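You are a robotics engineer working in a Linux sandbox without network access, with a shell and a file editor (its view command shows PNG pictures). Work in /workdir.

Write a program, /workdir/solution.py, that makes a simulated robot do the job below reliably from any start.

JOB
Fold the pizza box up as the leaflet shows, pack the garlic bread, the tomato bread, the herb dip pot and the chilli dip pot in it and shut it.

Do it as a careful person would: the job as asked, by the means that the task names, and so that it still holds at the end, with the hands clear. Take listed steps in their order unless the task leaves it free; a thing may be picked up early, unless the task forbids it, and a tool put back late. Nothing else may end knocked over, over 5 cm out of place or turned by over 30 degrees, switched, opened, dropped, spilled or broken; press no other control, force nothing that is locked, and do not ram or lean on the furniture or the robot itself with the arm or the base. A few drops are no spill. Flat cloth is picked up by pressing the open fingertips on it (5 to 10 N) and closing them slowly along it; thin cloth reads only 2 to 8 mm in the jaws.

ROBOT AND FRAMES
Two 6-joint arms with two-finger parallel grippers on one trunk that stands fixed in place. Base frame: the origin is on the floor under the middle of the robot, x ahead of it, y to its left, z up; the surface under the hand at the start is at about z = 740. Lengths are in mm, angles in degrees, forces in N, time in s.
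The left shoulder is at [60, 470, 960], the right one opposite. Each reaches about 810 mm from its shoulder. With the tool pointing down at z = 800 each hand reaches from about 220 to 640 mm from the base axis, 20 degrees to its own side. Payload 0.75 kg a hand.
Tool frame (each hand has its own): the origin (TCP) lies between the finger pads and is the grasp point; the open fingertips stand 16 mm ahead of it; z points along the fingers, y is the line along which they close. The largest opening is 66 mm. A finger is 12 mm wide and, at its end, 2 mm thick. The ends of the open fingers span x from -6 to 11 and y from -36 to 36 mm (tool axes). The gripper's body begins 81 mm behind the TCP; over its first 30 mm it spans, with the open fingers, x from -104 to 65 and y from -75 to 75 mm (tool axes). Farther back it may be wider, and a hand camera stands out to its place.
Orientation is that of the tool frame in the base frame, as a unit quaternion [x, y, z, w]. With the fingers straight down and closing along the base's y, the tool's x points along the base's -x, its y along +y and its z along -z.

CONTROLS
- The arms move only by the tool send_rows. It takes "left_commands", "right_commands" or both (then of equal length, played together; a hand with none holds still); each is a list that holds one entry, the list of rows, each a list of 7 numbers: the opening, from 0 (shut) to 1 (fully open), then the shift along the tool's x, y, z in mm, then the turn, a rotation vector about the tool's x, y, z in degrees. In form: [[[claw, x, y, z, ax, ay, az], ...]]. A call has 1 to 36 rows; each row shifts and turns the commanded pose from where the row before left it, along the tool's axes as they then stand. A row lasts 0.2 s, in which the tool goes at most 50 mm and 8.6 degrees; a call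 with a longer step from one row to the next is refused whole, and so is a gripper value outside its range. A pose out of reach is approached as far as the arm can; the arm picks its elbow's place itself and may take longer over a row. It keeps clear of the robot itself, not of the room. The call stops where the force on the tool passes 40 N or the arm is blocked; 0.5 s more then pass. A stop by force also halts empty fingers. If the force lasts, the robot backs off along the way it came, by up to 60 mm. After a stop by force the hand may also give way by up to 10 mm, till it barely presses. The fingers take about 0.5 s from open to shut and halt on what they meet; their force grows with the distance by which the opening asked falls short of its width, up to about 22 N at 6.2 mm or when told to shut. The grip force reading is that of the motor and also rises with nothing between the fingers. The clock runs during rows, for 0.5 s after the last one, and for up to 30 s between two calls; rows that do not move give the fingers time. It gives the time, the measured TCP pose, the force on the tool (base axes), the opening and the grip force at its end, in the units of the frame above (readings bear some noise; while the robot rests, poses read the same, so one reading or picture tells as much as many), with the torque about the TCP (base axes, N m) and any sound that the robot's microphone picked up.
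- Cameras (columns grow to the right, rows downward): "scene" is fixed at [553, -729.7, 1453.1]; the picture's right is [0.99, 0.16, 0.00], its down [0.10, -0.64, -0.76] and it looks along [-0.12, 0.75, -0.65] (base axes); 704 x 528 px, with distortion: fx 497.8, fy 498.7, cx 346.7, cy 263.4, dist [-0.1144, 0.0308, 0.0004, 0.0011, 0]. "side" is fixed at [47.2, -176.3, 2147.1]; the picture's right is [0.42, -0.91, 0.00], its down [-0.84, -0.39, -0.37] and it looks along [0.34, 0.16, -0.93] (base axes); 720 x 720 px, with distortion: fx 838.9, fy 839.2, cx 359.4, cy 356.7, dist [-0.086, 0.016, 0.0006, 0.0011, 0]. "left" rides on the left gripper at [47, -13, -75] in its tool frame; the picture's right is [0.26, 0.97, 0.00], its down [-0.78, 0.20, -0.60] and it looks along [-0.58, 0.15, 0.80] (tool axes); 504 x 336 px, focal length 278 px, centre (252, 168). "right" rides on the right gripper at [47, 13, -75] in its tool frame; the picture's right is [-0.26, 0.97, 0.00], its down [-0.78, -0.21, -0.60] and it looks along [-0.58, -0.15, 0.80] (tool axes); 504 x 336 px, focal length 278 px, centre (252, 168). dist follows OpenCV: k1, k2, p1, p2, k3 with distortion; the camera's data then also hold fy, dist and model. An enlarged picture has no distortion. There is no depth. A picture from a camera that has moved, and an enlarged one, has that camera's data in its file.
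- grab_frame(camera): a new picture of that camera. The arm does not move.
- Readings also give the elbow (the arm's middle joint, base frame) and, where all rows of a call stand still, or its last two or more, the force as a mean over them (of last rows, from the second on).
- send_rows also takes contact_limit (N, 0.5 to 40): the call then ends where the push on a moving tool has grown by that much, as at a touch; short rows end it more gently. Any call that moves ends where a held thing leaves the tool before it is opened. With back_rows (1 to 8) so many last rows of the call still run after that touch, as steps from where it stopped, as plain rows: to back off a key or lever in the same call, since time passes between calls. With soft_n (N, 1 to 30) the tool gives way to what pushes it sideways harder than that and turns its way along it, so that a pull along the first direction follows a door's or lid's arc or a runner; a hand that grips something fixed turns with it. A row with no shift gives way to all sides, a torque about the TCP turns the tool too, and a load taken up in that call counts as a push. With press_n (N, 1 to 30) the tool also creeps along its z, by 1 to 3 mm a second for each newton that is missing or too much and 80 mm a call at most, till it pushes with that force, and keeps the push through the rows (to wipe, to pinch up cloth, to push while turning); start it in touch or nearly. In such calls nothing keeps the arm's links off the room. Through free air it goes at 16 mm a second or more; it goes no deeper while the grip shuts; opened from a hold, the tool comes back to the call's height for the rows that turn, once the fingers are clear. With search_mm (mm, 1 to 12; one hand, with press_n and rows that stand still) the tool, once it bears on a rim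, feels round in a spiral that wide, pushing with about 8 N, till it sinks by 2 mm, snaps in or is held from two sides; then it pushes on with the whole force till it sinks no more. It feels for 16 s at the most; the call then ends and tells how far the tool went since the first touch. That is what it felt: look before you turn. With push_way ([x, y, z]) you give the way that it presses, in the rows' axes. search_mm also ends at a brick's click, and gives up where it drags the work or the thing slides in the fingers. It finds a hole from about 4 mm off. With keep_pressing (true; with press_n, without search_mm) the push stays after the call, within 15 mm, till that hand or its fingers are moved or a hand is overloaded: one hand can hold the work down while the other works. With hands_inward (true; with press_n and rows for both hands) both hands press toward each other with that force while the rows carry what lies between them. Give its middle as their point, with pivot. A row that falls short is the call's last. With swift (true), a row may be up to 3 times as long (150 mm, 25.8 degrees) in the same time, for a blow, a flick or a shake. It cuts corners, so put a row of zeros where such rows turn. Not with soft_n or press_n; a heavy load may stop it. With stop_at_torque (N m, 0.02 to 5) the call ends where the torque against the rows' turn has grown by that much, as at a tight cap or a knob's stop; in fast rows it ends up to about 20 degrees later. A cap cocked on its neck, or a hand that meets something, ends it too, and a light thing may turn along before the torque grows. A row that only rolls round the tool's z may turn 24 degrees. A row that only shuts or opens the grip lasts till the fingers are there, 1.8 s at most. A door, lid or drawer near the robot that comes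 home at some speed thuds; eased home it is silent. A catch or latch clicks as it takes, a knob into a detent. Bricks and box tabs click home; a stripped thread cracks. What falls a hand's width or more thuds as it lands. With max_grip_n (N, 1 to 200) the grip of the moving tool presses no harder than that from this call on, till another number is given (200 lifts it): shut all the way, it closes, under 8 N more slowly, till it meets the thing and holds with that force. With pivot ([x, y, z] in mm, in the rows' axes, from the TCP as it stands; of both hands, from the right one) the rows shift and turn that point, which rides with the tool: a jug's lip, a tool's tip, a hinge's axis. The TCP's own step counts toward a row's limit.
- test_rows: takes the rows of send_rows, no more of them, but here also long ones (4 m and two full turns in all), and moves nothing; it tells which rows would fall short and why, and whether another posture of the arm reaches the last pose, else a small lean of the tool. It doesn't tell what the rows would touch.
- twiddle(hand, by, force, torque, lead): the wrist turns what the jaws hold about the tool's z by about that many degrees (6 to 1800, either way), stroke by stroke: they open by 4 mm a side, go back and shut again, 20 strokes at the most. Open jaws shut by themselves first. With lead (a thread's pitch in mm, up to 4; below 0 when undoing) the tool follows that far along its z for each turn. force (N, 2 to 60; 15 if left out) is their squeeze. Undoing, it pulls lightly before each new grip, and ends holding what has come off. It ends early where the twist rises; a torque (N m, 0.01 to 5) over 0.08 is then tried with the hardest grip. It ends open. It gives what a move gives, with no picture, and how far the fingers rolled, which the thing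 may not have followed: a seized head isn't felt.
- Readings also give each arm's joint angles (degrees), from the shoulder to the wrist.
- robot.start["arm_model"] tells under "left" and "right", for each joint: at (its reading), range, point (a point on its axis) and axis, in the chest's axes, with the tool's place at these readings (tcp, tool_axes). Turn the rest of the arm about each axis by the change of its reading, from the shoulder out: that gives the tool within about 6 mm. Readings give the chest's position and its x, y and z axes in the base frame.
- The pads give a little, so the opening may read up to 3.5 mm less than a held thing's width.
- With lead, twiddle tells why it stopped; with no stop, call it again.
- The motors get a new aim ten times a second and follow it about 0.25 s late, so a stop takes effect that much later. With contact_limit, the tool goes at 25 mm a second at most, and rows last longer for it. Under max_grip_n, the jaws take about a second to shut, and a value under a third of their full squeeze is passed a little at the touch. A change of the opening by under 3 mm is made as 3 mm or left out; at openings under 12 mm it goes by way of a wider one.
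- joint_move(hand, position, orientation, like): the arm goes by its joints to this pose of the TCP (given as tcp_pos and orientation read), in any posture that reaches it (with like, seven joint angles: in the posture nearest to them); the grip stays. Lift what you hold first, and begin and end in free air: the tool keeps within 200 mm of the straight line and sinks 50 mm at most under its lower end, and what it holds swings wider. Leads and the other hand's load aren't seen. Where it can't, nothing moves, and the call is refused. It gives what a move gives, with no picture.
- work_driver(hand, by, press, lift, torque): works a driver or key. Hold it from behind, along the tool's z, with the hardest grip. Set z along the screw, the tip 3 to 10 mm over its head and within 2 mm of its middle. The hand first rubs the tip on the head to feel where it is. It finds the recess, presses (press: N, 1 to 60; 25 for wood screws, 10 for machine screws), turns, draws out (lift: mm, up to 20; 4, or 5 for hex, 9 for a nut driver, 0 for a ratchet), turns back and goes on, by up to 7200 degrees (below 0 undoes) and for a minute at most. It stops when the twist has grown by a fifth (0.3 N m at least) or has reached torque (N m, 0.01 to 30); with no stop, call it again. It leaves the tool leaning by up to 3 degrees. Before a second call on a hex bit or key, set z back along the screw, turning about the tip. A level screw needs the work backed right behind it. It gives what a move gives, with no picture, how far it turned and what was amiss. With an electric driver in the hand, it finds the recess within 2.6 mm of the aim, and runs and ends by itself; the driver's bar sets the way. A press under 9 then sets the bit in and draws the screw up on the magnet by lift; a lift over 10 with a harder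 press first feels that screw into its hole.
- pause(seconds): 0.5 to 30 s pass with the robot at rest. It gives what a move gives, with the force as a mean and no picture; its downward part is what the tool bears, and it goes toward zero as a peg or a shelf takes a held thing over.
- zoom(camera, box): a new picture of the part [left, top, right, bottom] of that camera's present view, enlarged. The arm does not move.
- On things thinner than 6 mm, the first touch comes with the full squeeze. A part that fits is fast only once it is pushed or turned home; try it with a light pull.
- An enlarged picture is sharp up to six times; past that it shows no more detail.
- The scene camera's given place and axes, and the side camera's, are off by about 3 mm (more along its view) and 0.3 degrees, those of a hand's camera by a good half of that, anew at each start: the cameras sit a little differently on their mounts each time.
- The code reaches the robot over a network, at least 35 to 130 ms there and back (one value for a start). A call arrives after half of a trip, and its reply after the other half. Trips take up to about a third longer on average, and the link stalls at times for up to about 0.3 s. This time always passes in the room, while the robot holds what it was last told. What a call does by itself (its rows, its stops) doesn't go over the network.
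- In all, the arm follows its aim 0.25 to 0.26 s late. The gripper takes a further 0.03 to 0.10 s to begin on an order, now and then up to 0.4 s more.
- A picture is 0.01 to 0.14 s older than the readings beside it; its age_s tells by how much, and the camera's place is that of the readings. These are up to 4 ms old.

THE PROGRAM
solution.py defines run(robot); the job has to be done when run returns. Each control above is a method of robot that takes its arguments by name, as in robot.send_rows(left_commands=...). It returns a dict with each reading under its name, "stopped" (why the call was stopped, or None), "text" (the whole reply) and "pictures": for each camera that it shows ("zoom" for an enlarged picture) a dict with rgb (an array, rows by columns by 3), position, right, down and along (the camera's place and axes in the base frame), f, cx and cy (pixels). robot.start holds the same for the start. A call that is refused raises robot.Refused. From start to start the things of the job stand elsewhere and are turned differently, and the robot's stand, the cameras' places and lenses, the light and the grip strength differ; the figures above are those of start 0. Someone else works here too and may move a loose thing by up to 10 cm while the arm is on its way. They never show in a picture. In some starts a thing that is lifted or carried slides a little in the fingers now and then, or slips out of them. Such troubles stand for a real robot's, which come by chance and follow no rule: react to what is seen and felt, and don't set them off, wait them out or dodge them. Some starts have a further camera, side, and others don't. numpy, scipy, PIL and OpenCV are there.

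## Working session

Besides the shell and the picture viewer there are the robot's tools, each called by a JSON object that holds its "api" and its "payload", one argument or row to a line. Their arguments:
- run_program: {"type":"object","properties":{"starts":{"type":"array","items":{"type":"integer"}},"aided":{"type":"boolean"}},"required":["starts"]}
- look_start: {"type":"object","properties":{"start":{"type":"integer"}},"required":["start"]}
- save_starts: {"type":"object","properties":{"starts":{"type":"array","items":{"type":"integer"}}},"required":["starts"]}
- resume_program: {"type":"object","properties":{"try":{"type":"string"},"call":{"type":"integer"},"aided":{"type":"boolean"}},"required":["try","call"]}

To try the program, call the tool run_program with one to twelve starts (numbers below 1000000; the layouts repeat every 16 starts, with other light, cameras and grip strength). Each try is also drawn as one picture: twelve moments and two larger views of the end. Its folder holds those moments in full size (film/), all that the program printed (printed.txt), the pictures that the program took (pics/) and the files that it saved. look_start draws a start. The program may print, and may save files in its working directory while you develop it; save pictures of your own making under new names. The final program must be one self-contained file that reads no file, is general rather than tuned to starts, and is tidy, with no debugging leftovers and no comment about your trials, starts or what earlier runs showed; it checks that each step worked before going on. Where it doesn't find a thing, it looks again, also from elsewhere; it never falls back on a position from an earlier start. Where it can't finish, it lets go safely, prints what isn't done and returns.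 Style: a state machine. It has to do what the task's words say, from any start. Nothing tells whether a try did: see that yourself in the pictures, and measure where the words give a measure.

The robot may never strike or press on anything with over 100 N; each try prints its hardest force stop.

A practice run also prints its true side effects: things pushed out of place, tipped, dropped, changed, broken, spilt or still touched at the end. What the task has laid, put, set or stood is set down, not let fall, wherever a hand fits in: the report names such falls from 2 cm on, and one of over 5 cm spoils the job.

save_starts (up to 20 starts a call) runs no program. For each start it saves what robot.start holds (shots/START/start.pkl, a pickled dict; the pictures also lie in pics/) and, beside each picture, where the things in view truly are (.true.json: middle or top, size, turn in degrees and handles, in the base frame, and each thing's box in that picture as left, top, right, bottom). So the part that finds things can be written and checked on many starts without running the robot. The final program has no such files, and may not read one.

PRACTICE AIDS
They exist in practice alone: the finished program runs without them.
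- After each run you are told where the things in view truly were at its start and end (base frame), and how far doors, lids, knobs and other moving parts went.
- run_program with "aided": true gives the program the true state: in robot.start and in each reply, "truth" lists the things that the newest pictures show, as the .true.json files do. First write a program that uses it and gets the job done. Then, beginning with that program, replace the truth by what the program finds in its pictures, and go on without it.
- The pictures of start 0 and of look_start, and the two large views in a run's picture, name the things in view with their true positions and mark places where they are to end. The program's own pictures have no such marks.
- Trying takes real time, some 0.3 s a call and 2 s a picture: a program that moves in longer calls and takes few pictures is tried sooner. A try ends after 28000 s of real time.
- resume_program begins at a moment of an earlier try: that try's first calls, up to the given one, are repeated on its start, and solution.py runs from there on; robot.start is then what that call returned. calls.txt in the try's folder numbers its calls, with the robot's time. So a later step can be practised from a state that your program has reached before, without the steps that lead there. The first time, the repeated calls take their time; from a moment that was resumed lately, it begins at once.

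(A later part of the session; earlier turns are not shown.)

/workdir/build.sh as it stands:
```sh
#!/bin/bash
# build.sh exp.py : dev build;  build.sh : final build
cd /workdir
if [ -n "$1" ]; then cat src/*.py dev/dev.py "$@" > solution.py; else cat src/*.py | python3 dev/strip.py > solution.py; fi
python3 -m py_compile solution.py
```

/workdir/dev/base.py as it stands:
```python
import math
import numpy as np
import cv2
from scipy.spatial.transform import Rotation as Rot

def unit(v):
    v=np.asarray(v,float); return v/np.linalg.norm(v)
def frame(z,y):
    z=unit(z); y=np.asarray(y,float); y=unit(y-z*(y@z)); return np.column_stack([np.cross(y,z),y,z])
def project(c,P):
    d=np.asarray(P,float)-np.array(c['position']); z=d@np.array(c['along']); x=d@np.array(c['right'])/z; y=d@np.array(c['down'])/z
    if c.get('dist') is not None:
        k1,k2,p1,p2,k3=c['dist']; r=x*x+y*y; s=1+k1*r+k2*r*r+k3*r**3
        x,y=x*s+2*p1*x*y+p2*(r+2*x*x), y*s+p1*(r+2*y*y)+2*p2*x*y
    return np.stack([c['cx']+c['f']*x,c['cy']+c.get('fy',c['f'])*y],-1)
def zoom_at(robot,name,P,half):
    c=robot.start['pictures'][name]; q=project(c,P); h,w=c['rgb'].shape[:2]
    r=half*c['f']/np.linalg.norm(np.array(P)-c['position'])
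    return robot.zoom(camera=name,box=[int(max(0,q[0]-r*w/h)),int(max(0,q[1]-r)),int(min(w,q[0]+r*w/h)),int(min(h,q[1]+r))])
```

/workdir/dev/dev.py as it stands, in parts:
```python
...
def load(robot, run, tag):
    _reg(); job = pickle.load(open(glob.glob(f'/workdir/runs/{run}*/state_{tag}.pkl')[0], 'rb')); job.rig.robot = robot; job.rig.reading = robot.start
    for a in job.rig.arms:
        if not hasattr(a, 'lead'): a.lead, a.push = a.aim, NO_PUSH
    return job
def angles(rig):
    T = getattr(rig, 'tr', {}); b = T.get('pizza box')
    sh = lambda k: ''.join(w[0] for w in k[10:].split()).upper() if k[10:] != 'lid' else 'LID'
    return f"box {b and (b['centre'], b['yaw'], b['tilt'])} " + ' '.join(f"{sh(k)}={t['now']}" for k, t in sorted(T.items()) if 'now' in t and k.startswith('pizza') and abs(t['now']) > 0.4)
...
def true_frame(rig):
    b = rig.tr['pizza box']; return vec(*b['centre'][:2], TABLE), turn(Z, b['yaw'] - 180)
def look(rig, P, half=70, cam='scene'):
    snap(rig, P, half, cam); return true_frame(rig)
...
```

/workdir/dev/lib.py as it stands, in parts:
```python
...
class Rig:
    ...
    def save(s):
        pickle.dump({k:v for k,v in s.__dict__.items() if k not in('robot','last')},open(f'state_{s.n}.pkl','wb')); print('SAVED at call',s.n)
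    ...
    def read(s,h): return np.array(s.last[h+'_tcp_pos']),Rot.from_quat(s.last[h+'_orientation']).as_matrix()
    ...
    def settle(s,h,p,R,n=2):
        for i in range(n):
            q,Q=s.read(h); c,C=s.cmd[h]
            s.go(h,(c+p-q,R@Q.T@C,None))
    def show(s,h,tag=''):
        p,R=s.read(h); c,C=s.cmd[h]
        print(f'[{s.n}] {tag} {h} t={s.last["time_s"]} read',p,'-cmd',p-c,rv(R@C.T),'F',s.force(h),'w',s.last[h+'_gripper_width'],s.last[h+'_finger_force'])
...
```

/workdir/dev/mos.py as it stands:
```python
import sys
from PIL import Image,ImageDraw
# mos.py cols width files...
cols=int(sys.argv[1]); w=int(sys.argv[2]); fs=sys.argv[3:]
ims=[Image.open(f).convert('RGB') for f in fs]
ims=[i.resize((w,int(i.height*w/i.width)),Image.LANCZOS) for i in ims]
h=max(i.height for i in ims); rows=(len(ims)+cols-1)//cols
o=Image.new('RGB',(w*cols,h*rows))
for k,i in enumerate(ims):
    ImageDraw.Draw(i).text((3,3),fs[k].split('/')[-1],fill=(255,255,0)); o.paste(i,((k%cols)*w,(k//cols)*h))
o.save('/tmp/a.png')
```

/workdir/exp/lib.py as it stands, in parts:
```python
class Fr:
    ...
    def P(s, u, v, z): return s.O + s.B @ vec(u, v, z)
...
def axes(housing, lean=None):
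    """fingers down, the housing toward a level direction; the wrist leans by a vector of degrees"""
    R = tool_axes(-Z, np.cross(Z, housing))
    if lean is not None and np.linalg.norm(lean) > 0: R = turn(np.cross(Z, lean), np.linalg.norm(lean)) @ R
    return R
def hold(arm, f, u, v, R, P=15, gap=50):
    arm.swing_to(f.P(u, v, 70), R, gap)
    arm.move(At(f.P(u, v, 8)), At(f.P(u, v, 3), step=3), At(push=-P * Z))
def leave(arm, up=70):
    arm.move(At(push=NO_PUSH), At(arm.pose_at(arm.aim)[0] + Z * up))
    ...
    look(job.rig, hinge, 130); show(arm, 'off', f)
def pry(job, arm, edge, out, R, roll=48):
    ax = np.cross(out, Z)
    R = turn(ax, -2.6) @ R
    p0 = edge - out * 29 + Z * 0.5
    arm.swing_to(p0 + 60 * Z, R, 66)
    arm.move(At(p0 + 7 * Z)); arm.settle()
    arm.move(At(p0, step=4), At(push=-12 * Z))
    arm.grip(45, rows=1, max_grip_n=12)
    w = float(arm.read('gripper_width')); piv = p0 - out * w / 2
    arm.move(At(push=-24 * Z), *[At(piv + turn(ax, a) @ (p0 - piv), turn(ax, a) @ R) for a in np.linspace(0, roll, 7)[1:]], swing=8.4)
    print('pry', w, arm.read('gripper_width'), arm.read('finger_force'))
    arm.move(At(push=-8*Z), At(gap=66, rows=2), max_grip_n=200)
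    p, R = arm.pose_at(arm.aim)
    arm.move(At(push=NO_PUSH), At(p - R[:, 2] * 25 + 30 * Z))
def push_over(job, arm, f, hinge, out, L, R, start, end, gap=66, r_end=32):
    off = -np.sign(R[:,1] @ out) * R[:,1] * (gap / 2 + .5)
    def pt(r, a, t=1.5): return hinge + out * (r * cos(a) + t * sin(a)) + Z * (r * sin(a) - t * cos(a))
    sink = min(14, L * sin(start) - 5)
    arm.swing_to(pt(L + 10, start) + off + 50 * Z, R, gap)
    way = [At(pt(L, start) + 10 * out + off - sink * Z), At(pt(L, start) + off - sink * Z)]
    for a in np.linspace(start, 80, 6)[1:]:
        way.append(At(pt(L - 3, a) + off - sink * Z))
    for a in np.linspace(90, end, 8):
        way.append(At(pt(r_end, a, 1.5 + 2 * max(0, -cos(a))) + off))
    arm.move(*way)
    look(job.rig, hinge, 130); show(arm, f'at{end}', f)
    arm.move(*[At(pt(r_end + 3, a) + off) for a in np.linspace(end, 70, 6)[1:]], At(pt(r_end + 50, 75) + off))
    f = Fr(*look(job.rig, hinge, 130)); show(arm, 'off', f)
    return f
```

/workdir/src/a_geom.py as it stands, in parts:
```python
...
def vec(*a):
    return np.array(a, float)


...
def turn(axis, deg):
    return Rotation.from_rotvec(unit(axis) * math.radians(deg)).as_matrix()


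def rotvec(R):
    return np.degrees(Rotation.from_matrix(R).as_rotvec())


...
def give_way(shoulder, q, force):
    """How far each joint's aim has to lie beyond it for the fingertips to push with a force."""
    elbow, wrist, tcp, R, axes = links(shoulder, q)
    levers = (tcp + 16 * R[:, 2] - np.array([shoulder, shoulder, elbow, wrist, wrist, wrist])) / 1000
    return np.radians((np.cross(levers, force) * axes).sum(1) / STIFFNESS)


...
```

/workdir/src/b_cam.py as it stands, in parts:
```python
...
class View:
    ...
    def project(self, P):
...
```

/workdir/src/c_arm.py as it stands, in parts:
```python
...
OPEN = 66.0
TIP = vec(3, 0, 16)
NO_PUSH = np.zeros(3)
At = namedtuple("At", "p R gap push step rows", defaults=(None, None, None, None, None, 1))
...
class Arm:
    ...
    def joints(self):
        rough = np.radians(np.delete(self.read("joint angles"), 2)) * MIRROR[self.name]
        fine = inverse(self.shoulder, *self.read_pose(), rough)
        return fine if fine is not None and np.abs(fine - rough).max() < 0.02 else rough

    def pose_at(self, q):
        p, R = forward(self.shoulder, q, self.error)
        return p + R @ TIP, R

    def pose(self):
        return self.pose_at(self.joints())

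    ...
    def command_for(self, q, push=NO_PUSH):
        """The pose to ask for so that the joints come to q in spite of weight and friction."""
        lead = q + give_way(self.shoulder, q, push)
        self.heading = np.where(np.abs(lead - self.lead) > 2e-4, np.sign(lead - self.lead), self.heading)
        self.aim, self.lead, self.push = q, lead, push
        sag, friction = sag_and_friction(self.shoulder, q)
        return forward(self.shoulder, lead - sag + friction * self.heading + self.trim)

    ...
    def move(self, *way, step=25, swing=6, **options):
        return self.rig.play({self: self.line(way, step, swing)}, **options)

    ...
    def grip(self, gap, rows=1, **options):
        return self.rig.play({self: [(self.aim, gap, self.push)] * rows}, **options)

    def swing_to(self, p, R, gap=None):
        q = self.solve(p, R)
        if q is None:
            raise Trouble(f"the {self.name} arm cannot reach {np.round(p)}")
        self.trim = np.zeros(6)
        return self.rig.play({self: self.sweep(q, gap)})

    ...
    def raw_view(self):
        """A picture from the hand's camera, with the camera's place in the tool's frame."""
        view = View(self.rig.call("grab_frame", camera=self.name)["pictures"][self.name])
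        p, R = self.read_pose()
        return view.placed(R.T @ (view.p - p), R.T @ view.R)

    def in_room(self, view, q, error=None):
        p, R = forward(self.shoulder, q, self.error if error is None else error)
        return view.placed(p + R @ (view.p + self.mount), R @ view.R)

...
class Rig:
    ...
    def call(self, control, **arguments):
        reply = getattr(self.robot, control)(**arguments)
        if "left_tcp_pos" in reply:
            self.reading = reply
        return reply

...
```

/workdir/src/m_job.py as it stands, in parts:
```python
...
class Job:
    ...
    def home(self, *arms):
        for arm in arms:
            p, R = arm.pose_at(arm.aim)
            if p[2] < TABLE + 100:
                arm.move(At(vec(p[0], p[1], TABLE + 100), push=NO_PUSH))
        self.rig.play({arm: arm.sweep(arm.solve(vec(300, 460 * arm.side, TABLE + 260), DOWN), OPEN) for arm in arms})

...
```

View /tmp/a.png

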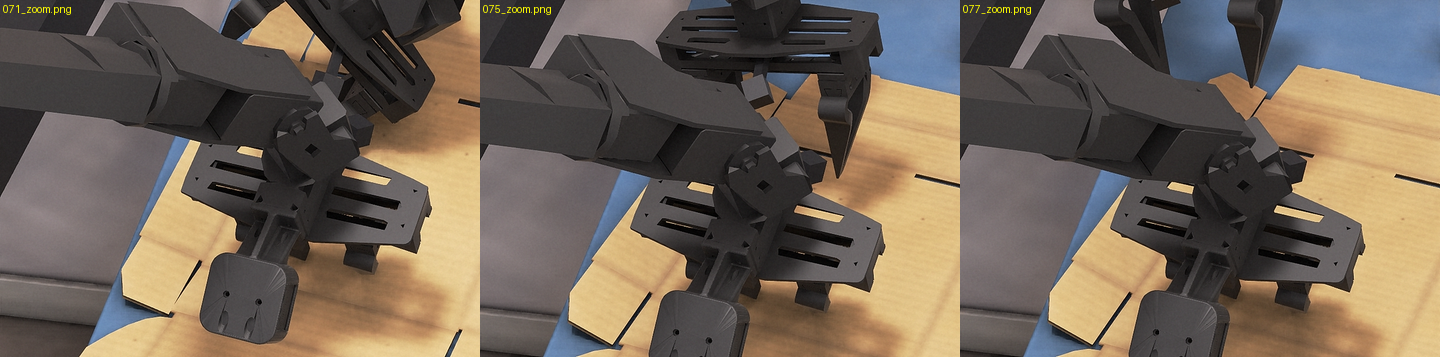

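```bash
cd /workdir; cat > exp/e6.py <<'E'
def run(robot):
    job=load(robot,'009','cal'); rig=job.rig
    L=job.left; f=Fr(*true_frame(rig))
    for s,h,lean in ((-1,1,0),(-1,-1,0),(1,1,0),(1,1,12)):
        out=s*f.U; ax=np.cross(out,Z); edge=f.P(s*139.5,35,0); p0=edge-out*29+Z*.5; R0=axes(h*f.V,lean*f.V)
        L.swing_to(p0+40*Z,turn(ax,0)@R0,66); L.move(At(p0+7*Z)); L.settle()
        print(s,h,lean,'free',L.read('wrist_torque')@ax)
        L.move(At(p0,step=4),At(push=-20*Z))
        for t in (0,1,2,3,4,5,4,3,2,1,0):
            L.move(At(R=turn(ax,-t)@R0)); p,R=L.pose()
            print(f"  {t} real {-rotvec(R@R0.T)@ax:.1f} z {p[2]-740:.1f} M {L.read('wrist_torque')@ax:.2f} F",L.read('contact_force')@f.B)
        leave(L,50); f=Fr(*look(rig,f.O,150,'side'))
E
./build.sh exp/lib.py exp/e6.py
```

```text
(no output)
```

{"api": "resume_program", "payload": {
  "try": "009_start0",
  "call": 42,
  "aided": true
}}

```text
start 0: the program crashed; ended at 113 s after 43 calls; force stops 0; side effects: pizza is still touched; pizza left side is still touched; picture: runs/017_start0/film.png
truly, at the start (base frame, mm): pizza box middle [421.0, 93.0, 741.0], turned 170.0 degrees; garlic bread middle [545.0, 350.0, 750.0], turned -57.0 degrees; pizza box inside top [421.0, 91.0, 743.0], turned 170.0 degrees; tomato bread middle [670.0, 433.0, 750.0], turned -63.0 degrees; herb dip pot middle [491.0, -306.0, 751.0], turned -114.0 degrees; chilli dip pot middle [623.0, -308.0, 751.0], turned -76.0 degrees; pizza box right front ear middle [328.0, 233.0, 741.0], turned to -0.0 degrees (shut 90.0, open 0.0); pizza box front wall middle [441.0, 212.0, 741.0], turned to -0.0 degrees (shut 90.0, open 0.0); pizza box wall top middle [446.0, 239.0, 741.0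], turned to -0.0 degrees (shut 90.0, open 0.0); pizza box inner wall middle [450.0, 265.0, 741.0], turned to 0.0 degrees (shut 90.0, open 0.0); pizza box right side middle [307.0, 112.0, 741.0], turned to 0.0 degrees (shut 90.0, open 0.0); pizza box lid middle [382.0, -140.0, 741.0], turned to 0.0 degrees (shut 90.0, open 0.0); pizza box right lid wing middle [277.0, -126.0, 741.0], turned to 0.0 degrees (shut 90.0, open 0.0); pizza box back wall middle [401.0, -26.0, 741.0], turned to -0.0 degrees (shut 90.0, open 0.0); pizza box right back ear middle [287.0, -7.0, 741.0], turned to 0.0 degrees (shut 90.0, open 0.0); pizza box lid flap middle [364.0, -250.0, 741.0], turned to 0.0 degrees (shut 90.0, open 0.0)
truly, at the end (base frame, mm): pizza box middle [421.0, 92.0, 741.0], turned 170.0 degrees; garlic bread middle [545.0, 350.0, 750.0], turned -57.0 degrees; pizza box inside top [421.0, 91.0, 743.0], turned 170.0 degrees; tomato bread middle [670.0, 433.0, 750.0], turned -63.0 degrees; herb dip pot middle [491.0, -306.0, 751.0], turned -114.0 degrees; chilli dip pot middle [623.0, -308.0, 751.0], turned -76.0 degrees; pizza box left side middle [535.0, 73.0, 741.0], turned to -0.0 degrees (shut 90.0, open 0.0); pizza box left front ear middle [555.0, 194.0, 741.0], turned to 0.1 degrees (shut 90.0, open 0.0); pizza box front wall middle [441.0, 212.0, 742.0], turned to 0.0 degrees (shut 90.0, open 0.0); pizza box left back ear middle [515.0, -45.0, 742.0], turned to 0.1 degrees (shut 90.0, open 0.0); pizza box wall top middle [446.0, 239.0, 742.0], turned to -0.0 degrees (shut 90.0, open 0.0); pizza box inner wall middle [450.0, 265.0, 742.0], turned to -0.0 degrees (shut 90.0, open 0.0); pizza box back wall middle [401.0, -27.0, 741.0], turned to 0.0 degrees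 (shut 90.0, open 0.0); pizza box leaflet middle [739.0, 76.0, 873.0], turned -89.0 degrees; pizza box right side middle [307.0, 112.0, 742.0], turned to 0.0 degrees (shut 90.0, open 0.0); pizza box right front ear middle [328.0, 232.0, 742.0], turned to 0.0 degrees (shut 90.0, open 0.0)
truly, parts that move: pizza box right front ear turns from 90 (shut) to 0 (open) degrees: -0 at the start, -0 to -0 on the way, 0 at the end; pizza box front wall turns from 90 (shut) to 0 (open) degrees: -0 at the start, -0 to -0 on the way, 0 at the end; pizza box wall top turns from 90 (shut) to 0 (open) degrees: -0 at the start, -0 to -0 on the way, -0 at the end; pizza box inner wall turns from 90 (shut) to 0 (open) degrees: 0 at the start, 0 to 0 on the way, -0 at the end; pizza box right side turns from 90 (shut) to 0 (open) degrees: 0 at the start, 0 to 0 on the way, 0 at the end; pizza box lid turns from 90 (shut) to 0 (open) degrees: 0 at the start, 0 to 0 on the way, 0 at the end; pizza box right lid wing turns from 90 (shut) to 0 (open) degrees: 0 at the start, 0 to 0 on the way, 0 at the end; pizza box back wall turns from 90 (shut) to 0 (open) degrees: -0 at the start, -0 to -0 on the way, 0 at the end
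-1 1 0 free 0.07414598804086249
  0 real 0.1 z 0.4 M -0.72 F [-1.4 -2.4 23.2]
  1 real 0.7 z -0.2 M -0.28 F [ 4.3 -5.4  7.6]
  2 real 1.7 z -0.7 M -0.23 F [ 4.3 -5.9  6.6]
  3 real 2.6 z -0.8 M 0.29 F [ 5.7 -4.4  8.5]
  4 real 3.5 z -0.3 M 0.41 F [ 3.3 -3.6 10.2]
  5 real 4.3 z 0.3 M 0.47 F [ 4.6 -4.3 10.8]
  4 real 3.3 z -0.5 M 0.58 F [-1.1  1.6 18.5]
  3 real 2.5 z -1.0 M 0.00 F [-2.2  2.2 18.3]
  2 real 1.5 z -0.6 M -0.65 F [-4.7  3.1 18.7]
  1 real 0.5 z 0.0 M -0.65 F [-4.1  3.8 19.8]
  0 real -0.2 z 0.5 M -0.72 F [-5.8  4.2 21.7]
-1 -1 0 free -0.011584559306791385
  0 real 0.4 z 0.1 M -0.69 F [-0.1  0.4 22.5]
  1 real 1.2 z -0.3 M -0.38 F [ 2.7 -3.  11.4]
  2 real 2.4 z -1.0 M -0.37 F [ 3.9 -2.8 10.1]
  3 real 2.9 z -1.0 M 0.43 F [ 4.9 -4.4 10.2]
  4 real 4.0 z -0.2 M 0.46 F [ 4.  -3.7 12.8]
  5 real 4.9 z 0.3 M 0.46 F [ 4.8 -3.9 11.5]
  4 real 3.9 z -0.4 M 0.65 F [-2.   2.3 21.5]
  3 real 3.0 z -0.9 M 0.58 F [-2.2  2.3 20.6]
  2 real 2.3 z -1.0 M -0.72 F [-5.3  3.2 20.9]
  1 real 1.1 z -0.3 M -0.69 F [-3.3  3.3 19.9]
  0 real 0.1 z 0.4 M -0.76 F [-4.4  4.  21.8]
1 1 0 free -0.05735198340406318
  0 real 0.0 z 0.9 M -0.30 F [-5.4  3.8 23. ]
Traceback (most recent call last):
  File "solution.py", line 720, in run
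    L.move(At(R=turn(ax,-t)@R0)); p,R=L.pose()
    ~~~~~~^^^^^^^^^^^^^^^^^^^^^^
  File "solution.py", line 330, in move
    return self.rig.play({self: self.line(way, step, swing)}, **options)
                                ~~~~~~~~~^^^^^^^^^^^^^^^^^^
  File "solution.py", line 315, in line
    raise Trouble(f"the {self.name} arm cannot reach {np.round(p)}")
devmod.Trouble: the left arm cannot reach [536. 107. 740.]
```

```bash
cd /workdir; python3 - <<'E'
s=open('src/c_arm.py').read()
s=s.replace('''        lead = q + give_way(self.shoulder, q, push)
        self.heading = np.where(np.abs(lead - self.lead) > 2e-4, np.sign(lead - self.lead), self.heading)
''','''        give = give_way(self.shoulder, q, push)
        lead = q + give
        self.heading = np.where(np.abs(lead - self.lead) > 2e-4, np.sign(lead - self.lead), self.heading)
        self.heading[1:3] = np.where(np.abs(give) > 0.003, np.sign(give), self.heading)[1:3]
''')
s=s.replace("TIP = vec(3, 0, 16)","TIP = vec(3, 0, 14)")
open('src/c_arm.py','w').write(s)
s=open('exp/lib.py').read()
s=s.replace("R = turn(ax, -2.6) @ R\n    p0 = edge - out * 29 + Z * 0.5","R = turn(ax, -1.9) @ R\n    p0 = edge - out * 29 + Z * (1.9 + 5.5 * abs(R[2, 0]))")
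s=s.replace("At(push=-12 * Z))\n    arm.grip(45, rows=1, max_grip_n=12)","At(push=-15 * Z))\n    arm.grip(50, rows=1, max_grip_n=11)")
s=s.replace("arm.move(At(push=-24 * Z), *[","arm.move(*[")
s=s.replace("130))","130, 'side'))").replace("130);","130, 'side');")
open('exp/lib.py','w').write(s)
E
cat > exp/e5.py <<'E'
def run(robot):
    job=load(robot,'009','cal'); rig=job.rig
    L,Rt=job.left,job.right; f=Fr(*true_frame(rig))
    hold(Rt,f,0,-65,axes(-f.V,-22*f.V),gap=40,P=12); show(Rt,'hold',f)
    for s,end in ((-1,150),(1,170)):
        pry(job,L,f.P(s*139.5,45,0),s*f.U,axes(f.V,(12 if s>0 else 0)*f.V)); f=Fr(*look(rig,f.P(s*90,0,0),130,'side')); show(L,'pried',f)
        f=push_over(job,L,f,f.P(s*91.5,45,1.5),s*f.U,48,axes(f.V,(-12*f.U if s<0 else 4*f.U+20*f.V)),28,end)
    rig.call('pause',seconds=15); look(rig,f.O,180,'side'); show(Rt,'hold',f)
    save(job,'walls')
E
./build.sh exp/lib.py exp/e5.py
```

```text
(no output)
```

{"api": "resume_program", "payload": {
  "try": "009_start0",
  "call": 42,
  "aided": true
}}

```text
start 0: the program crashed; ended at 105 s after 25 calls; force stops 0; side effects: pizza is still touched; pizza left side is still touched; picture: runs/018_start0/film.png
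truly, at the start (base frame, mm): pizza box middle [421.0, 93.0, 741.0], turned 170.0 degrees; garlic bread middle [545.0, 350.0, 750.0], turned -57.0 degrees; pizza box inside top [421.0, 91.0, 743.0], turned 170.0 degrees; tomato bread middle [670.0, 433.0, 750.0], turned -63.0 degrees; herb dip pot middle [491.0, -306.0, 751.0], turned -114.0 degrees; chilli dip pot middle [623.0, -308.0, 751.0], turned -76.0 degrees; pizza box right front ear middle [328.0, 233.0, 741.0], turned to -0.0 degrees (shut 90.0, open 0.0); pizza box front wall middle [441.0, 212.0, 741.0], turned to -0.0 degrees (shut 90.0, open 0.0); pizza box wall top middle [446.0, 239.0, 741.0], turned to -0.0 degrees (shut 90.0, open 0.0); pizza box inner wall middle [450.0, 265.0, 741.0], turned to 0.0 degrees (shut 90.0, open 0.0); pizza box right side middle [307.0, 112.0, 741.0], turned to 0.0 degrees (shut 90.0, open 0.0); pizza box lid middle [382.0, -140.0, 741.0], turned to 0.0 degrees (shut 90.0, open 0.0); pizza box right lid wing middle [277.0, -126.0, 741.0], turned to 0.0 degrees (shut 90.0, open 0.0); pizza box back wall middle [401.0, -26.0, 741.0], turned to -0.0 degrees (shut 90.0, open 0.0); pizza box right back ear middle [287.0, -7.0, 741.0], turned to 0.0 degrees (shut 90.0, open 0.0); pizza box lid flap middle [364.0, -250.0, 741.0], turned to 0.0 degrees (shut 90.0, open 0.0)
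truly, at the end (base frame, mm): pizza box middle [421.0, 93.0, 741.0], turned 171.0 degrees; garlic bread middle [545.0, 350.0, 750.0], turned -57.0 degrees; pizza box inside top [421.0, 91.0, 743.0], turned 171.0 degrees; tomato bread middle [670.0, 433.0, 750.0], turned -63.0 degrees; herb dip pot middle [491.0, -306.0, 751.0], turned -114.0 degrees; chilli dip pot middle [623.0, -308.0, 751.0], turned -76.0 degrees; pizza box back wall middle [401.0, -26.0, 741.0], turned to 0.1 degrees (shut 90.0, open 0.0); pizza box left side middle [535.0, 74.0, 741.0], turned to 0.0 degrees (shut 90.0, open 0.0); pizza box left front ear middle [555.0, 195.0, 742.0], turned to 0.0 degrees (shut 90.0, open 0.0); pizza box right back ear middle [287.0, -7.0, 742.0], turned to 0.1 degrees (shut 90.0, open 0.0); pizza box left back ear middle [515.0, -45.0, 741.0], turned to 0.1 degrees (shut 90.0, open 0.0); pizza box front wall middle [441.0, 212.0, 741.0], turned to 0.0 degrees (shut 90.0, open 0.0); pizza box right side middle [307.0, 112.0, 742.0], turned to 0.1 degrees (shut 90.0, open 0.0); pizza box wall top middle [445.0, 239.0, 742.0], turned to -0.0 degrees (shut 90.0, open 0.0); pizza box lid middle [382.0, -140.0, 742.0], turned to -0.1 degrees (shut 90.0, open 0.0); pizza box inner wall middle [450.0, 265.0, 742.0], turned to -0.0 degrees (shut 90.0, open 0.0)
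truly, parts that move: pizza box right front ear turns from 90 (shut) to 0 (open) degrees: -0 at the start, -0 to -0 on the way, 0 at the end; pizza box front wall turns from 90 (shut) to 0 (open) degrees: -0 at the start, -0 to -0 on the way, 0 at the end; pizza box wall top turns from 90 (shut) to 0 (open) degrees: -0 at the start, -0 to -0 on the way, -0 at the end; pizza box inner wall turns from 90 (shut) to 0 (open) degrees: 0 at the start, 0 to 0 on the way, -0 at the end; pizza box right side turns from 90 (shut) to 0 (open) degrees: 0 at the start, 0 to 0.4 on the way, 0.1 at the end; pizza box lid turns from 90 (shut) to 0 (open) degrees: 0 at the start, -0.1 to 0 on the way, -0.1 at the end; pizza box right lid wing turns from 90 (shut) to 0 (open) degrees: 0 at the start, 0 to 0 on the way, 0 at the end; pizza box back wall turns from 90 (shut) to 0 (open) degrees: -0 at the start, -0 to 0.1 on the way, 0.1 at the end
[44 68.3] hold r [ -2.4 -64.6   5. ] miss [-2.4  0.4  2. ] F [ 0.5  1.6 16.5] w 40.0 0.1 box ([421.0, 93.0, 741.0], 170.0, 0) 
pry 53.8 49.0 0.1
[55 83.5] pried l [-85.8  45.2  70.7] miss [-3.  -1.3  1.5] F [ 0.2 -0.6 -2.6] w 66.1 0.0 box ([421.0, 93.0, 741.0], 171.0, 0) 
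[58 90.2] at150 l [-33.   45.7  28.3] miss [-0.4  0.7  1.1] F [-4.6  3.6  2.4] w 66.1 0.1 box ([421.0, 93.0, 741.0], 171.0, 0) 
[60 92.3] off l [-81.8  46.1  91. ] miss [-0.4  1.1  3.7] F [ 0.1 -0.5 -2.8] w 66.1 0.0 box ([421.0, 93.0, 741.0], 171.0, 0) 
Traceback (most recent call last):
  File "solution.py", line 718, in run
    pry(job,L,f.P(s*139.5,45,0),s*f.U,axes(f.V,(12 if s>0 else 0)*f.V)); f=Fr(*look(rig,f.P(s*90,0,0),130,'side')); show(L,'pried',f)
    ~~~^^^^^^^^^^^^^^^^^^^^^^^^^^^^^^^^^^^^^^^^^^^^^^^^^^^^^^^^^^^^^^^^
  File "solution.py", line 693, in pry
    arm.move(*[At(piv + turn(ax, a) @ (p0 - piv), turn(ax, a) @ R) for a in np.linspace(0, roll, 7)[1:]], swing=8.4)
    ~~~~~~~~^^^^^^^^^^^^^^^^^^^^^^^^^^^^^^^^^^^^^^^^^^^^^^^^^^^^^^^^^^^^^^^^^^^^^^^^^^^^^^^^^^^^^^^^^^^^^^^^^^^^^^^^
  File "solution.py", line 332, in move
    return self.rig.play({self: self.line(way, step, swing)}, **options)
                                ~~~~~~~~~^^^^^^^^^^^^^^^^^^
  File "solution.py", line 317, in line
    raise Trouble(f"the {self.name} arm cannot reach {np.round(p)}")
devmod.Trouble: the left arm cannot reach [530. 121. 763.]
```

```bash
cd /workdir; python3 - <<'E'
s=open('exp/lib.py').read()
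s=s.replace("At(push=-15 * Z))\n    arm.grip(50, rows=1, max_grip_n=11)","At(push=-23 * Z))\n    show(arm,'press'); print(arm.read('wrist_torque')@ax)\n    arm.grip(48, rows=1, max_grip_n=12); show(arm,'squeeze')")
open('exp/lib.py','w').write(s)
E
cat > exp/e5.py <<'E'
def run(robot):
    job=load(robot,'009','cal'); rig=job.rig
    L,Rt=job.left,job.right; f=Fr(*true_frame(rig))
    for s in (-1,1):
        pry(job,L,f.P(s*139.5,45,0),s*f.U,axes(-f.V,(12 if s>0 else 0)*f.V),44); f=Fr(*look(rig,f.P(s*90,0,0),130,'side')); show(L,'pried',f)
    job.home(L)
    hold(Rt,f,0,-65,axes(-f.V,-22*f.V),gap=40,P=12); show(Rt,'hold',f)
    save(job,'pried')
    for s,end in ((-1,150),(1,170)):
        f=push_over(job,L,f,f.P(s*91.5,45,1.5),s*f.U,48,axes(f.V,(-12*f.U if s<0 else 4*f.U+20*f.V)),25,end)
    rig.call('pause',seconds=15); look(rig,f.O,180,'side'); show(Rt,'hold',f)
    save(job,'walls')
E
./build.sh exp/lib.py exp/e5.py
```

```text
(no output)
```

{"api": "resume_program", "payload": {
  "try": "009_start0",
  "call": 42,
  "aided": true
}}

```text
start 0: the program ran to its end; ended at 146 s after 40 calls; force stops 1, the hardest at 40 N; side effects: pizza is still touched; picture: runs/019_start0/film.png
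truly, at the start (base frame, mm): pizza box middle [421.0, 93.0, 741.0], turned 170.0 degrees; garlic bread middle [545.0, 350.0, 750.0], turned -57.0 degrees; pizza box inside top [421.0, 91.0, 743.0], turned 170.0 degrees; tomato bread middle [670.0, 433.0, 750.0], turned -63.0 degrees; herb dip pot middle [491.0, -306.0, 751.0], turned -114.0 degrees; chilli dip pot middle [623.0, -308.0, 751.0], turned -76.0 degrees; pizza box right front ear middle [328.0, 233.0, 741.0], turned to -0.0 degrees (shut 90.0, open 0.0); pizza box front wall middle [441.0, 212.0, 741.0], turned to -0.0 degrees (shut 90.0, open 0.0); pizza box wall top middle [446.0, 239.0, 741.0], turned to -0.0 degrees (shut 90.0, open 0.0); pizza box inner wall middle [450.0, 265.0, 741.0], turned to 0.0 degrees (shut 90.0, open 0.0); pizza box right side middle [307.0, 112.0, 741.0], turned to 0.0 degrees (shut 90.0, open 0.0); pizza box lid middle [382.0, -140.0, 741.0], turned to 0.0 degrees (shut 90.0, open 0.0); pizza box right lid wing middle [277.0, -126.0, 741.0], turned to 0.0 degrees (shut 90.0, open 0.0); pizza box back wall middle [401.0, -26.0, 741.0], turned to -0.0 degrees (shut 90.0, open 0.0); pizza box right back ear middle [287.0, -7.0, 741.0], turned to 0.0 degrees (shut 90.0, open 0.0); pizza box lid flap middle [364.0, -250.0, 741.0], turned to 0.0 degrees (shut 90.0, open 0.0)
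truly, at the end (base frame, mm): pizza box middle [417.0, 96.0, 741.0], turned 171.0 degrees; garlic bread middle [545.0, 350.0, 750.0], turned -57.0 degrees; pizza box inside top [417.0, 95.0, 743.0], turned 171.0 degrees; tomato bread middle [670.0, 433.0, 750.0], turned -63.0 degrees; herb dip pot middle [491.0, -306.0, 751.0], turned -114.0 degrees; chilli dip pot middle [623.0, -308.0, 751.0], turned -76.0 degrees; pizza box back wall middle [398.0, -23.0, 741.0], turned to 0.1 degrees (shut 90.0, open 0.0); pizza box left side middle [532.0, 78.0, 742.0], turned to 1.4 degrees (shut 90.0, open 0.0); pizza box right back ear middle [284.0, -4.0, 742.0], turned to 0.2 degrees (shut 90.0, open 0.0); pizza box left back ear middle [512.0, -41.0, 742.0], turned to 0.3 degrees (shut 90.0, open 0.0); pizza box left front ear middle [551.0, 199.0, 742.0], turned to 0.1 degrees (shut 90.0, open 0.0); pizza box right side middle [303.0, 115.0, 742.0], turned to 0.2 degrees (shut 90.0, open 0.0); pizza box front wall middle [437.0, 215.0, 742.0], turned to 0.1 degrees (shut 90.0, open 0.0); pizza box lid middle [380.0, -137.0, 742.0], turned to -0.1 degrees (shut 90.0, open 0.0); pizza box wall top middle [441.0, 242.0, 742.0], turned to -0.0 degrees (shut 90.0, open 0.0); pizza box inner wall middle [445.0, 269.0, 742.0], turned to -0.0 degrees (shut 90.0, open 0.0)
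truly, parts that move: pizza box right front ear turns from 90 (shut) to 0 (open) degrees: -0 at the start, -0 to 0.1 on the way, 0.1 at the end; pizza box front wall turns from 90 (shut) to 0 (open) degrees: -0 at the start, -0 to 0.1 on the way, 0.1 at the end; pizza box wall top turns from 90 (shut) to 0 (open) degrees: -0 at the start, -0 to -0 on the way, -0 at the end; pizza box inner wall turns from 90 (shut) to 0 (open) degrees: 0 at the start, 0 to 0 on the way, -0 at the end; pizza box right side turns from 90 (shut) to 0 (open) degrees: 0 at the start, 0 to 0.3 on the way, 0.2 at the end; pizza box lid turns from 90 (shut) to 0 (open) degrees: 0 at the start, -0.1 to 0 on the way, -0.1 at the end; pizza box right lid wing turns from 90 (shut) to 0 (open) degrees: 0 at the start, 0 to 0 on the way, 0 at the end; pizza box back wall turns from 90 (shut) to 0 (open) degrees: -0 at the start, -0 to 0.1 on the way, 0.1 at the end
[48 71.2] press l [319.8 158.7   1.3] miss [-0.2  2.2 -0.6] F [ 0.8 -2.  23. ] w 66.1 0.0 box ([421.0, 93.0, 741.0], 170.0, 0) 
-0.6679327902716323
[49 76.8] squeeze l [322.5 158.6   1.2] miss [ 2.5  2.1 -0.7] F [-0.1 -0.7 21.4] w 58.8 10.5 box ([420.0, 93.0, 741.0], 170.0, 0) 
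pry 58.8 47.6 0.0
[53 81.9] pried l [-84.2  44.2  71.4] miss [-0.9 -0.2  0.5] F [-1.1 -1.4 -3.3] w 65.8 0.1 box ([419.0, 94.0, 742.0], 170.0, 0) 
[58 88.3] press l [536.7 118.9   3. ] miss [ 1.  -0.3 -0.1] F [ 9.1 -5.6 22.2] w 64.4 0.0 box ([418.0, 94.0, 741.0], 170.0, 0) 
-0.6221413237873723
[59 93.9] squeeze l [534.9 119.4   2.6] miss [-0.7  0.2 -0.4] F [ 3.6 -2.6 25.3] w 60.5 10.2 box ([418.0, 94.0, 741.0], 170.0, 0) 
  STOP 95.4 stopped in row 5 (left hand): the force on the tool passed its limit at 40 N (the readings are from after the stop); the commanded pose is now the mea
pry 60.5 49.3 0.0
[64 99.2] pried l [98.8 48.8 68.6] miss [1.7 0.6 1.1] F [ 7.1 -4.2 -2.1] w 65.8 0.0 box ([416.0, 94.0, 742.0], 171.0, 0) LS=1.5
[68 110.5] hold r [  1.  -63.    4.9] miss [1.  2.  1.9] F [ 0.9  3.3 17.1] w 39.8 0.2 box ([417.0, 96.0, 741.0], 171.0, 0) LS=1.5
SAVED pried call 69 t 111.5
[72 118.9] at150 l [-34.1  44.   26.8] miss [-1.4 -1.  -0.4] F [-4.7  1.7  0.8] w 65.8 0.0 box ([417.0, 96.0, 741.0], 171.0, 0) LS=1.5
[74 121.1] off l [-81.5  42.7  87. ] miss [ 0.5 -0.2 -0.3] F [-0.4 -0.4 -2.9] w 65.8 0.1 box ([417.0, 96.0, 741.0], 171.0, 0) LS=1.5
[77 127.2] at170 l [28.4 47.3 11.4] miss [ 1.2  1.9 -1.4] F [ 0.9 -0.8  1.8] w 65.8 0.1 box ([417.0, 96.0, 741.0], 171.0, 0) LS=1.4
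[79 129.3] off l [81.5 44.8 82.4] miss [ 0.7 -0.6 -0.2] F [-0.6  0.  -3.3] w 65.8 0.0 box ([417.0, 96.0, 741.0], 171.0, 0) LS=1.4
[81 144.9] hold r [  0.1 -65.5   4.9] miss [0.8 1.6 1.9] F [ 1.1  1.7 15.5] w 39.8 0.0 box ([417.0, 96.0, 741.0], 171.0, 0) LS=1.4
SAVED walls call 82 t 146.1
```

```bash
cd /workdir; cat > exp/e6.py <<'E'
def run(robot):
    job=load(robot,'009','cal'); rig=job.rig
    L=job.left; f=Fr(*true_frame(rig))
    def ang(P):
        v=L.in_room(raw,L.joints()); p,R=L.pose(); w=float(L.read('gripper_width'))
        q=v.project(p+np.sign(R[:,1]@out)*R[:,1]*w/2)
        rig.call('zoom',camera='left',box=[int(q[0]-42),int(q[1]-28),int(q[0]+42),int(q[1]+28)]); rig.call('grab_frame',camera='left')
        return rig.tr['pizza box right side']['now']
    for N,P,tilt in ((12,20,1.9),(12,20,3.2),(7,12,2.6)):
        out=-f.U; ax=np.cross(out,Z); p0=f.P(-139.5,45,0)-out*29+Z*1.9; R=turn(ax,-tilt)@axes(-f.V)
        L.swing_to(p0+40*Z,R,66); raw=L.raw_view()
        L.move(At(p0+6*Z),At(p0,step=4),At(push=-P*Z)); ang(0)
        L.grip(48,rows=1,max_grip_n=N); ang(0)
        w=float(L.read('gripper_width')); piv=p0-out*w/2
        o=[f"N{N} P{P} t{tilt} w{w} f{L.read('finger_force')} z{L.pose()[0][2]-740:.1f} M{L.read('wrist_torque')@ax:.2f}"]
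        for a in (4,10):
            L.move(At(piv+turn(ax,a)@(p0-piv),turn(ax,a)@R),swing=8.4); t=ang(0); o.append(f"| {t} w{L.read('gripper_width')} f{L.read('finger_force')} F{L.read('contact_force')[2]:.0f}")
        print(*o)
        L.grip(66,rows=1); leave(L,40); f=Fr(*look(rig,f.P(-90,0,0),150,'side')); print('   ',angles(rig))
E
./build.sh exp/lib.py exp/e6.py
```

```text
(no output)
```

{"api": "resume_program", "payload": {
  "try": "009_start0",
  "call": 42,
  "aided": true
}}

```text
start 0: the program ran to its end; ended at 104 s after 51 calls; force stops 0; side effects: none; picture: runs/020_start0/film.png
truly, at the start (base frame, mm): pizza box middle [421.0, 93.0, 741.0], turned 170.0 degrees; garlic bread middle [545.0, 350.0, 750.0], turned -57.0 degrees; pizza box inside top [421.0, 91.0, 743.0], turned 170.0 degrees; tomato bread middle [670.0, 433.0, 750.0], turned -63.0 degrees; herb dip pot middle [491.0, -306.0, 751.0], turned -114.0 degrees; chilli dip pot middle [623.0, -308.0, 751.0], turned -76.0 degrees; pizza box right front ear middle [328.0, 233.0, 741.0], turned to -0.0 degrees (shut 90.0, open 0.0); pizza box front wall middle [441.0, 212.0, 741.0], turned to -0.0 degrees (shut 90.0, open 0.0); pizza box wall top middle [446.0, 239.0, 741.0], turned to -0.0 degrees (shut 90.0, open 0.0); pizza box inner wall middle [450.0, 265.0, 741.0], turned to 0.0 degrees (shut 90.0, open 0.0); pizza box right side middle [307.0, 112.0, 741.0], turned to 0.0 degrees (shut 90.0, open 0.0); pizza box lid middle [382.0, -140.0, 741.0], turned to 0.0 degrees (shut 90.0, open 0.0); pizza box right lid wing middle [277.0, -126.0, 741.0], turned to 0.0 degrees (shut 90.0, open 0.0); pizza box back wall middle [401.0, -26.0, 741.0], turned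 to -0.0 degrees (shut 90.0, open 0.0); pizza box right back ear middle [287.0, -7.0, 741.0], turned to 0.0 degrees (shut 90.0, open 0.0); pizza box lid flap middle [364.0, -250.0, 741.0], turned to 0.0 degrees (shut 90.0, open 0.0)
truly, at the end (base frame, mm): pizza box middle [431.0, 87.0, 741.0], turned 169.0 degrees; garlic bread middle [545.0, 350.0, 750.0], turned -57.0 degrees; pizza box inside top [431.0, 85.0, 743.0], turned 169.0 degrees; tomato bread middle [670.0, 433.0, 750.0], turned -63.0 degrees; herb dip pot middle [491.0, -306.0, 751.0], turned -114.0 degrees; chilli dip pot middle [623.0, -308.0, 751.0], turned -76.0 degrees; pizza box right side middle [318.0, 109.0, 742.0], turned to 0.0 degrees (shut 90.0, open 0.0); pizza box right front ear middle [341.0, 229.0, 742.0], turned to 0.1 degrees (shut 90.0, open 0.0); pizza box front wall middle [454.0, 205.0, 742.0], turned to 0.1 degrees (shut 90.0, open 0.0); pizza box right back ear middle [295.0, -9.0, 742.0], turned to 0.1 degrees (shut 90.0, open 0.0); pizza box wall top middle [459.0, 232.0, 742.0], turned to -0.0 degrees (shut 90.0, open 0.0); pizza box inner wall middle [465.0, 259.0, 742.0], turned to -0.0 degrees (shut 90.0, open 0.0); pizza box back wall middle [408.0, -32.0, 741.0], turned to 0.0 degrees (shut 90.0, open 0.0); pump barrel middle [405.0, -492.0, 794.0], turned -90.0 degrees; pump plunger middle [405.0, -438.0, 811.0], turned -90.0 degrees; pizza box left side middle [545.0, 65.0, 742.0], turned to 0.0 degrees (shut 90.0, open 0.0)
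truly, parts that move: pizza box right front ear turns from 90 (shut) to 0 (open) degrees: -0 at the start, -0 to 0.1 on the way, 0.1 at the end; pizza box front wall turns from 90 (shut) to 0 (open) degrees: -0 at the start, -0 to 0.1 on the way, 0.1 at the end; pizza box wall top turns from 90 (shut) to 0 (open) degrees: -0 at the start, -0 to -0 on the way, -0 at the end; pizza box inner wall turns from 90 (shut) to 0 (open) degrees: 0 at the start, 0 to 0 on the way, -0 at the end; pizza box right side turns from 90 (shut) to 0 (open) degrees: 0 at the start, 0 to 11.7 on the way, 0 at the end; pizza box lid turns from 90 (shut) to 0 (open) degrees: 0 at the start, 0 to 0 on the way, 0 at the end; pizza box right lid wing turns from 90 (shut) to 0 (open) degrees: 0 at the start, 0 to 0 on the way, 0 at the end; pizza box back wall turns from 90 (shut) to 0 (open) degrees: -0 at the start, -0 to 0.1 on the way, 0 at the end
N12 P20 t1.9 w57.7 f10.8 z1.1 M-0.53 | 4.4 w57.4 f10.5 F19 | 11.7 w57.1 f10.6 F20
    box ([420.0, 93.0, 741.0], 170.0, 0) 
N12 P20 t3.2 w56.6 f11.1 z0.9 M0.18 | 4.4 w56.3 f10.8 F20 | 11.5 w56.0 f10.4 F19
  >> 91.4 left hand out of reach, approached as far as the arm can: row 1 (row 1: the arm can't take that pose from this posture; short by 0.0 mm and 4.0 degree
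    box ([423.0, 91.0, 742.0], 170.0, 0) 
N7 P12 t2.6 w49.0 f3.3 z1.2 M0.75 | 0.0 w46.5 f0.1 F20 | 0.0 w45.9 f0.1 F20
    box ([431.0, 87.0, 741.0], 169.0, 0)
```

```bash
cd /workdir; python3 dev/mos.py 4 380 $(ls runs/020*/pics/*zoom.png | tail -15 | awk 'NR%5!=0')
```

```text
(no output)
```

View /tmp/a.png

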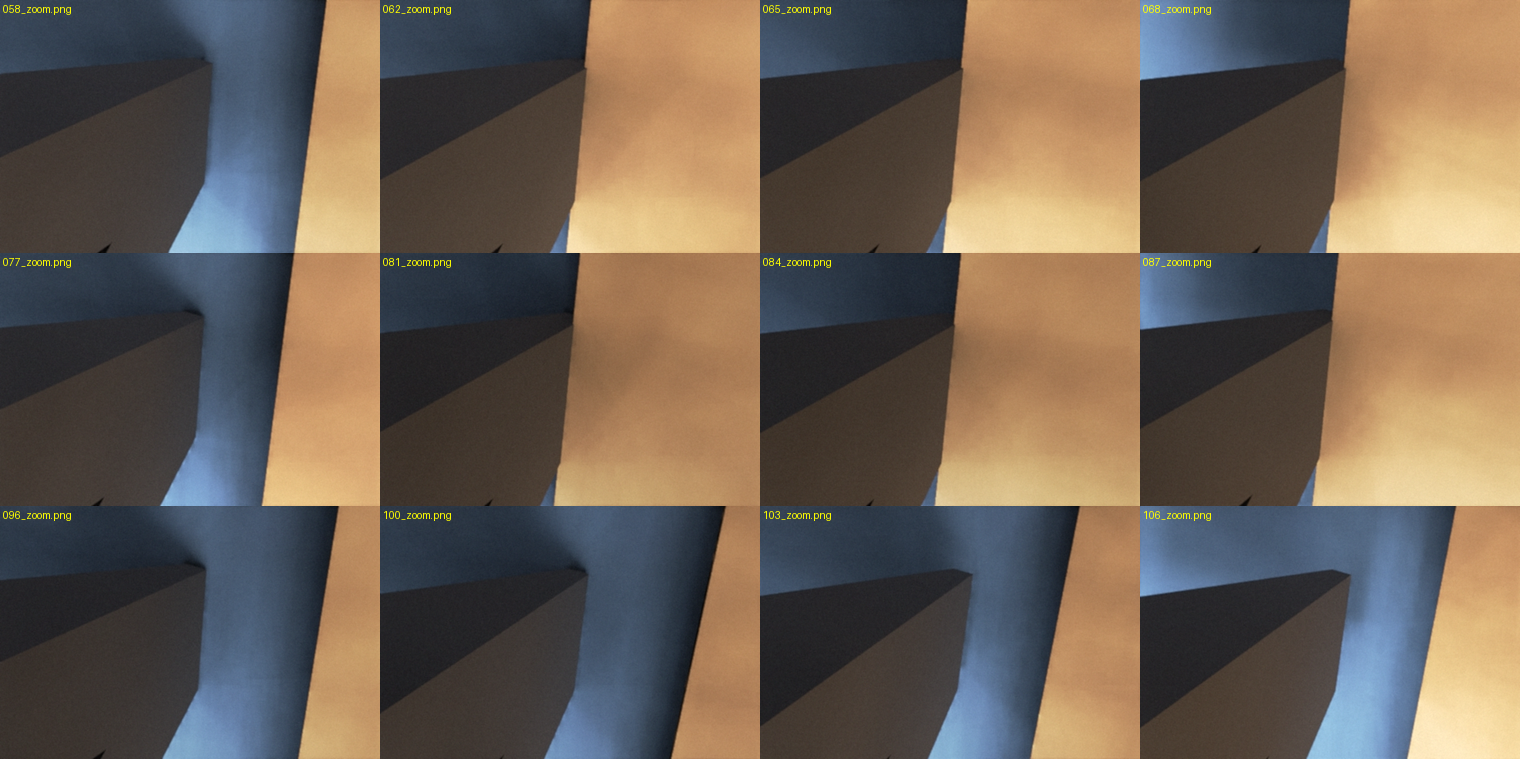

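```bash
cd /workdir; python3 - <<'E'
s=open('exp/lib.py').read()
a=s.index('def pry('); b=s.index('def push_over')
s=s[:a]+'''def pry(job, arm, edge, out, R, roll=40, N=11, P=18, swing=2.0, tilt=2.2):
    ax = np.cross(out, Z)
    R = turn(ax, -tilt) @ R
    p0 = edge - out * 30 + Z * (1.9 + 5.5 * abs(R[2, 0]))
    arm.swing_to(p0 + 60 * Z, R, 66)
    arm.move(At(p0 + 6 * Z)); arm.settle()
    arm.move(At(p0, step=4), At(push=-P * Z)); m = arm.read('wrist_torque') @ ax
    arm.grip(46, rows=1, max_grip_n=N)
    w = float(arm.read('gripper_width')); piv = p0 - out * w / 2
    o = [f"pry M{m:.2f} -> M{arm.read('wrist_torque') @ ax:.2f} w{w} f{arm.read('finger_force')} F{arm.read('contact_force')[2]:.0f}"]
    for a0, a1 in ((0, roll / 2), (roll / 2, roll)):
        arm.move(*[At(piv + turn(ax, a) @ (p0 - piv), turn(ax, a) @ R) for a in np.linspace(a0, a1, 4)[1:]], swing=swing)
        o.append(f"| w{arm.read('gripper_width')} f{arm.read('finger_force')} F{arm.read('contact_force')[2]:.0f}")
    print(*o)
    arm.move(At(push=-8*Z), At(gap=66, rows=2), max_grip_n=200)
    p, R = arm.pose_at(arm.aim)
    arm.move(At(push=NO_PUSH), At(p - R[:, 2] * 25 + 30 * Z))
'''+s[b:]
open('exp/lib.py','w').write(s)
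E
cat > exp/e5.py <<'E'
def run(robot):
    job=load(robot,'009','cal'); rig=job.rig
    L,Rt=job.left,job.right; f=Fr(*true_frame(rig))
    for s in (-1,1):
        pry(job,L,f.P(s*139.5,45,0),s*f.U,axes(-f.V,(12 if s>0 else 0)*f.V)); f=Fr(*look(rig,f.P(s*90,0,0),130,'side')); show(L,'pried',f)
    job.home(L)
    hold(Rt,f,0,-65,axes(-f.V,-22*f.V),gap=40,P=12); show(Rt,'hold',f)
    save(job,'pried')
    for s,end in ((-1,150),(1,170)):
        f=push_over(job,L,f,f.P(s*91.5,45,1.5),s*f.U,48,axes(f.V,(-12*f.U if s<0 else 4*f.U+20*f.V)),22,end)
    rig.call('pause',seconds=15); look(rig,f.O,180,'side'); show(Rt,'hold',f)
    save(job,'walls')
E
./build.sh exp/lib.py exp/e5.py
```

```text
(no output)
```

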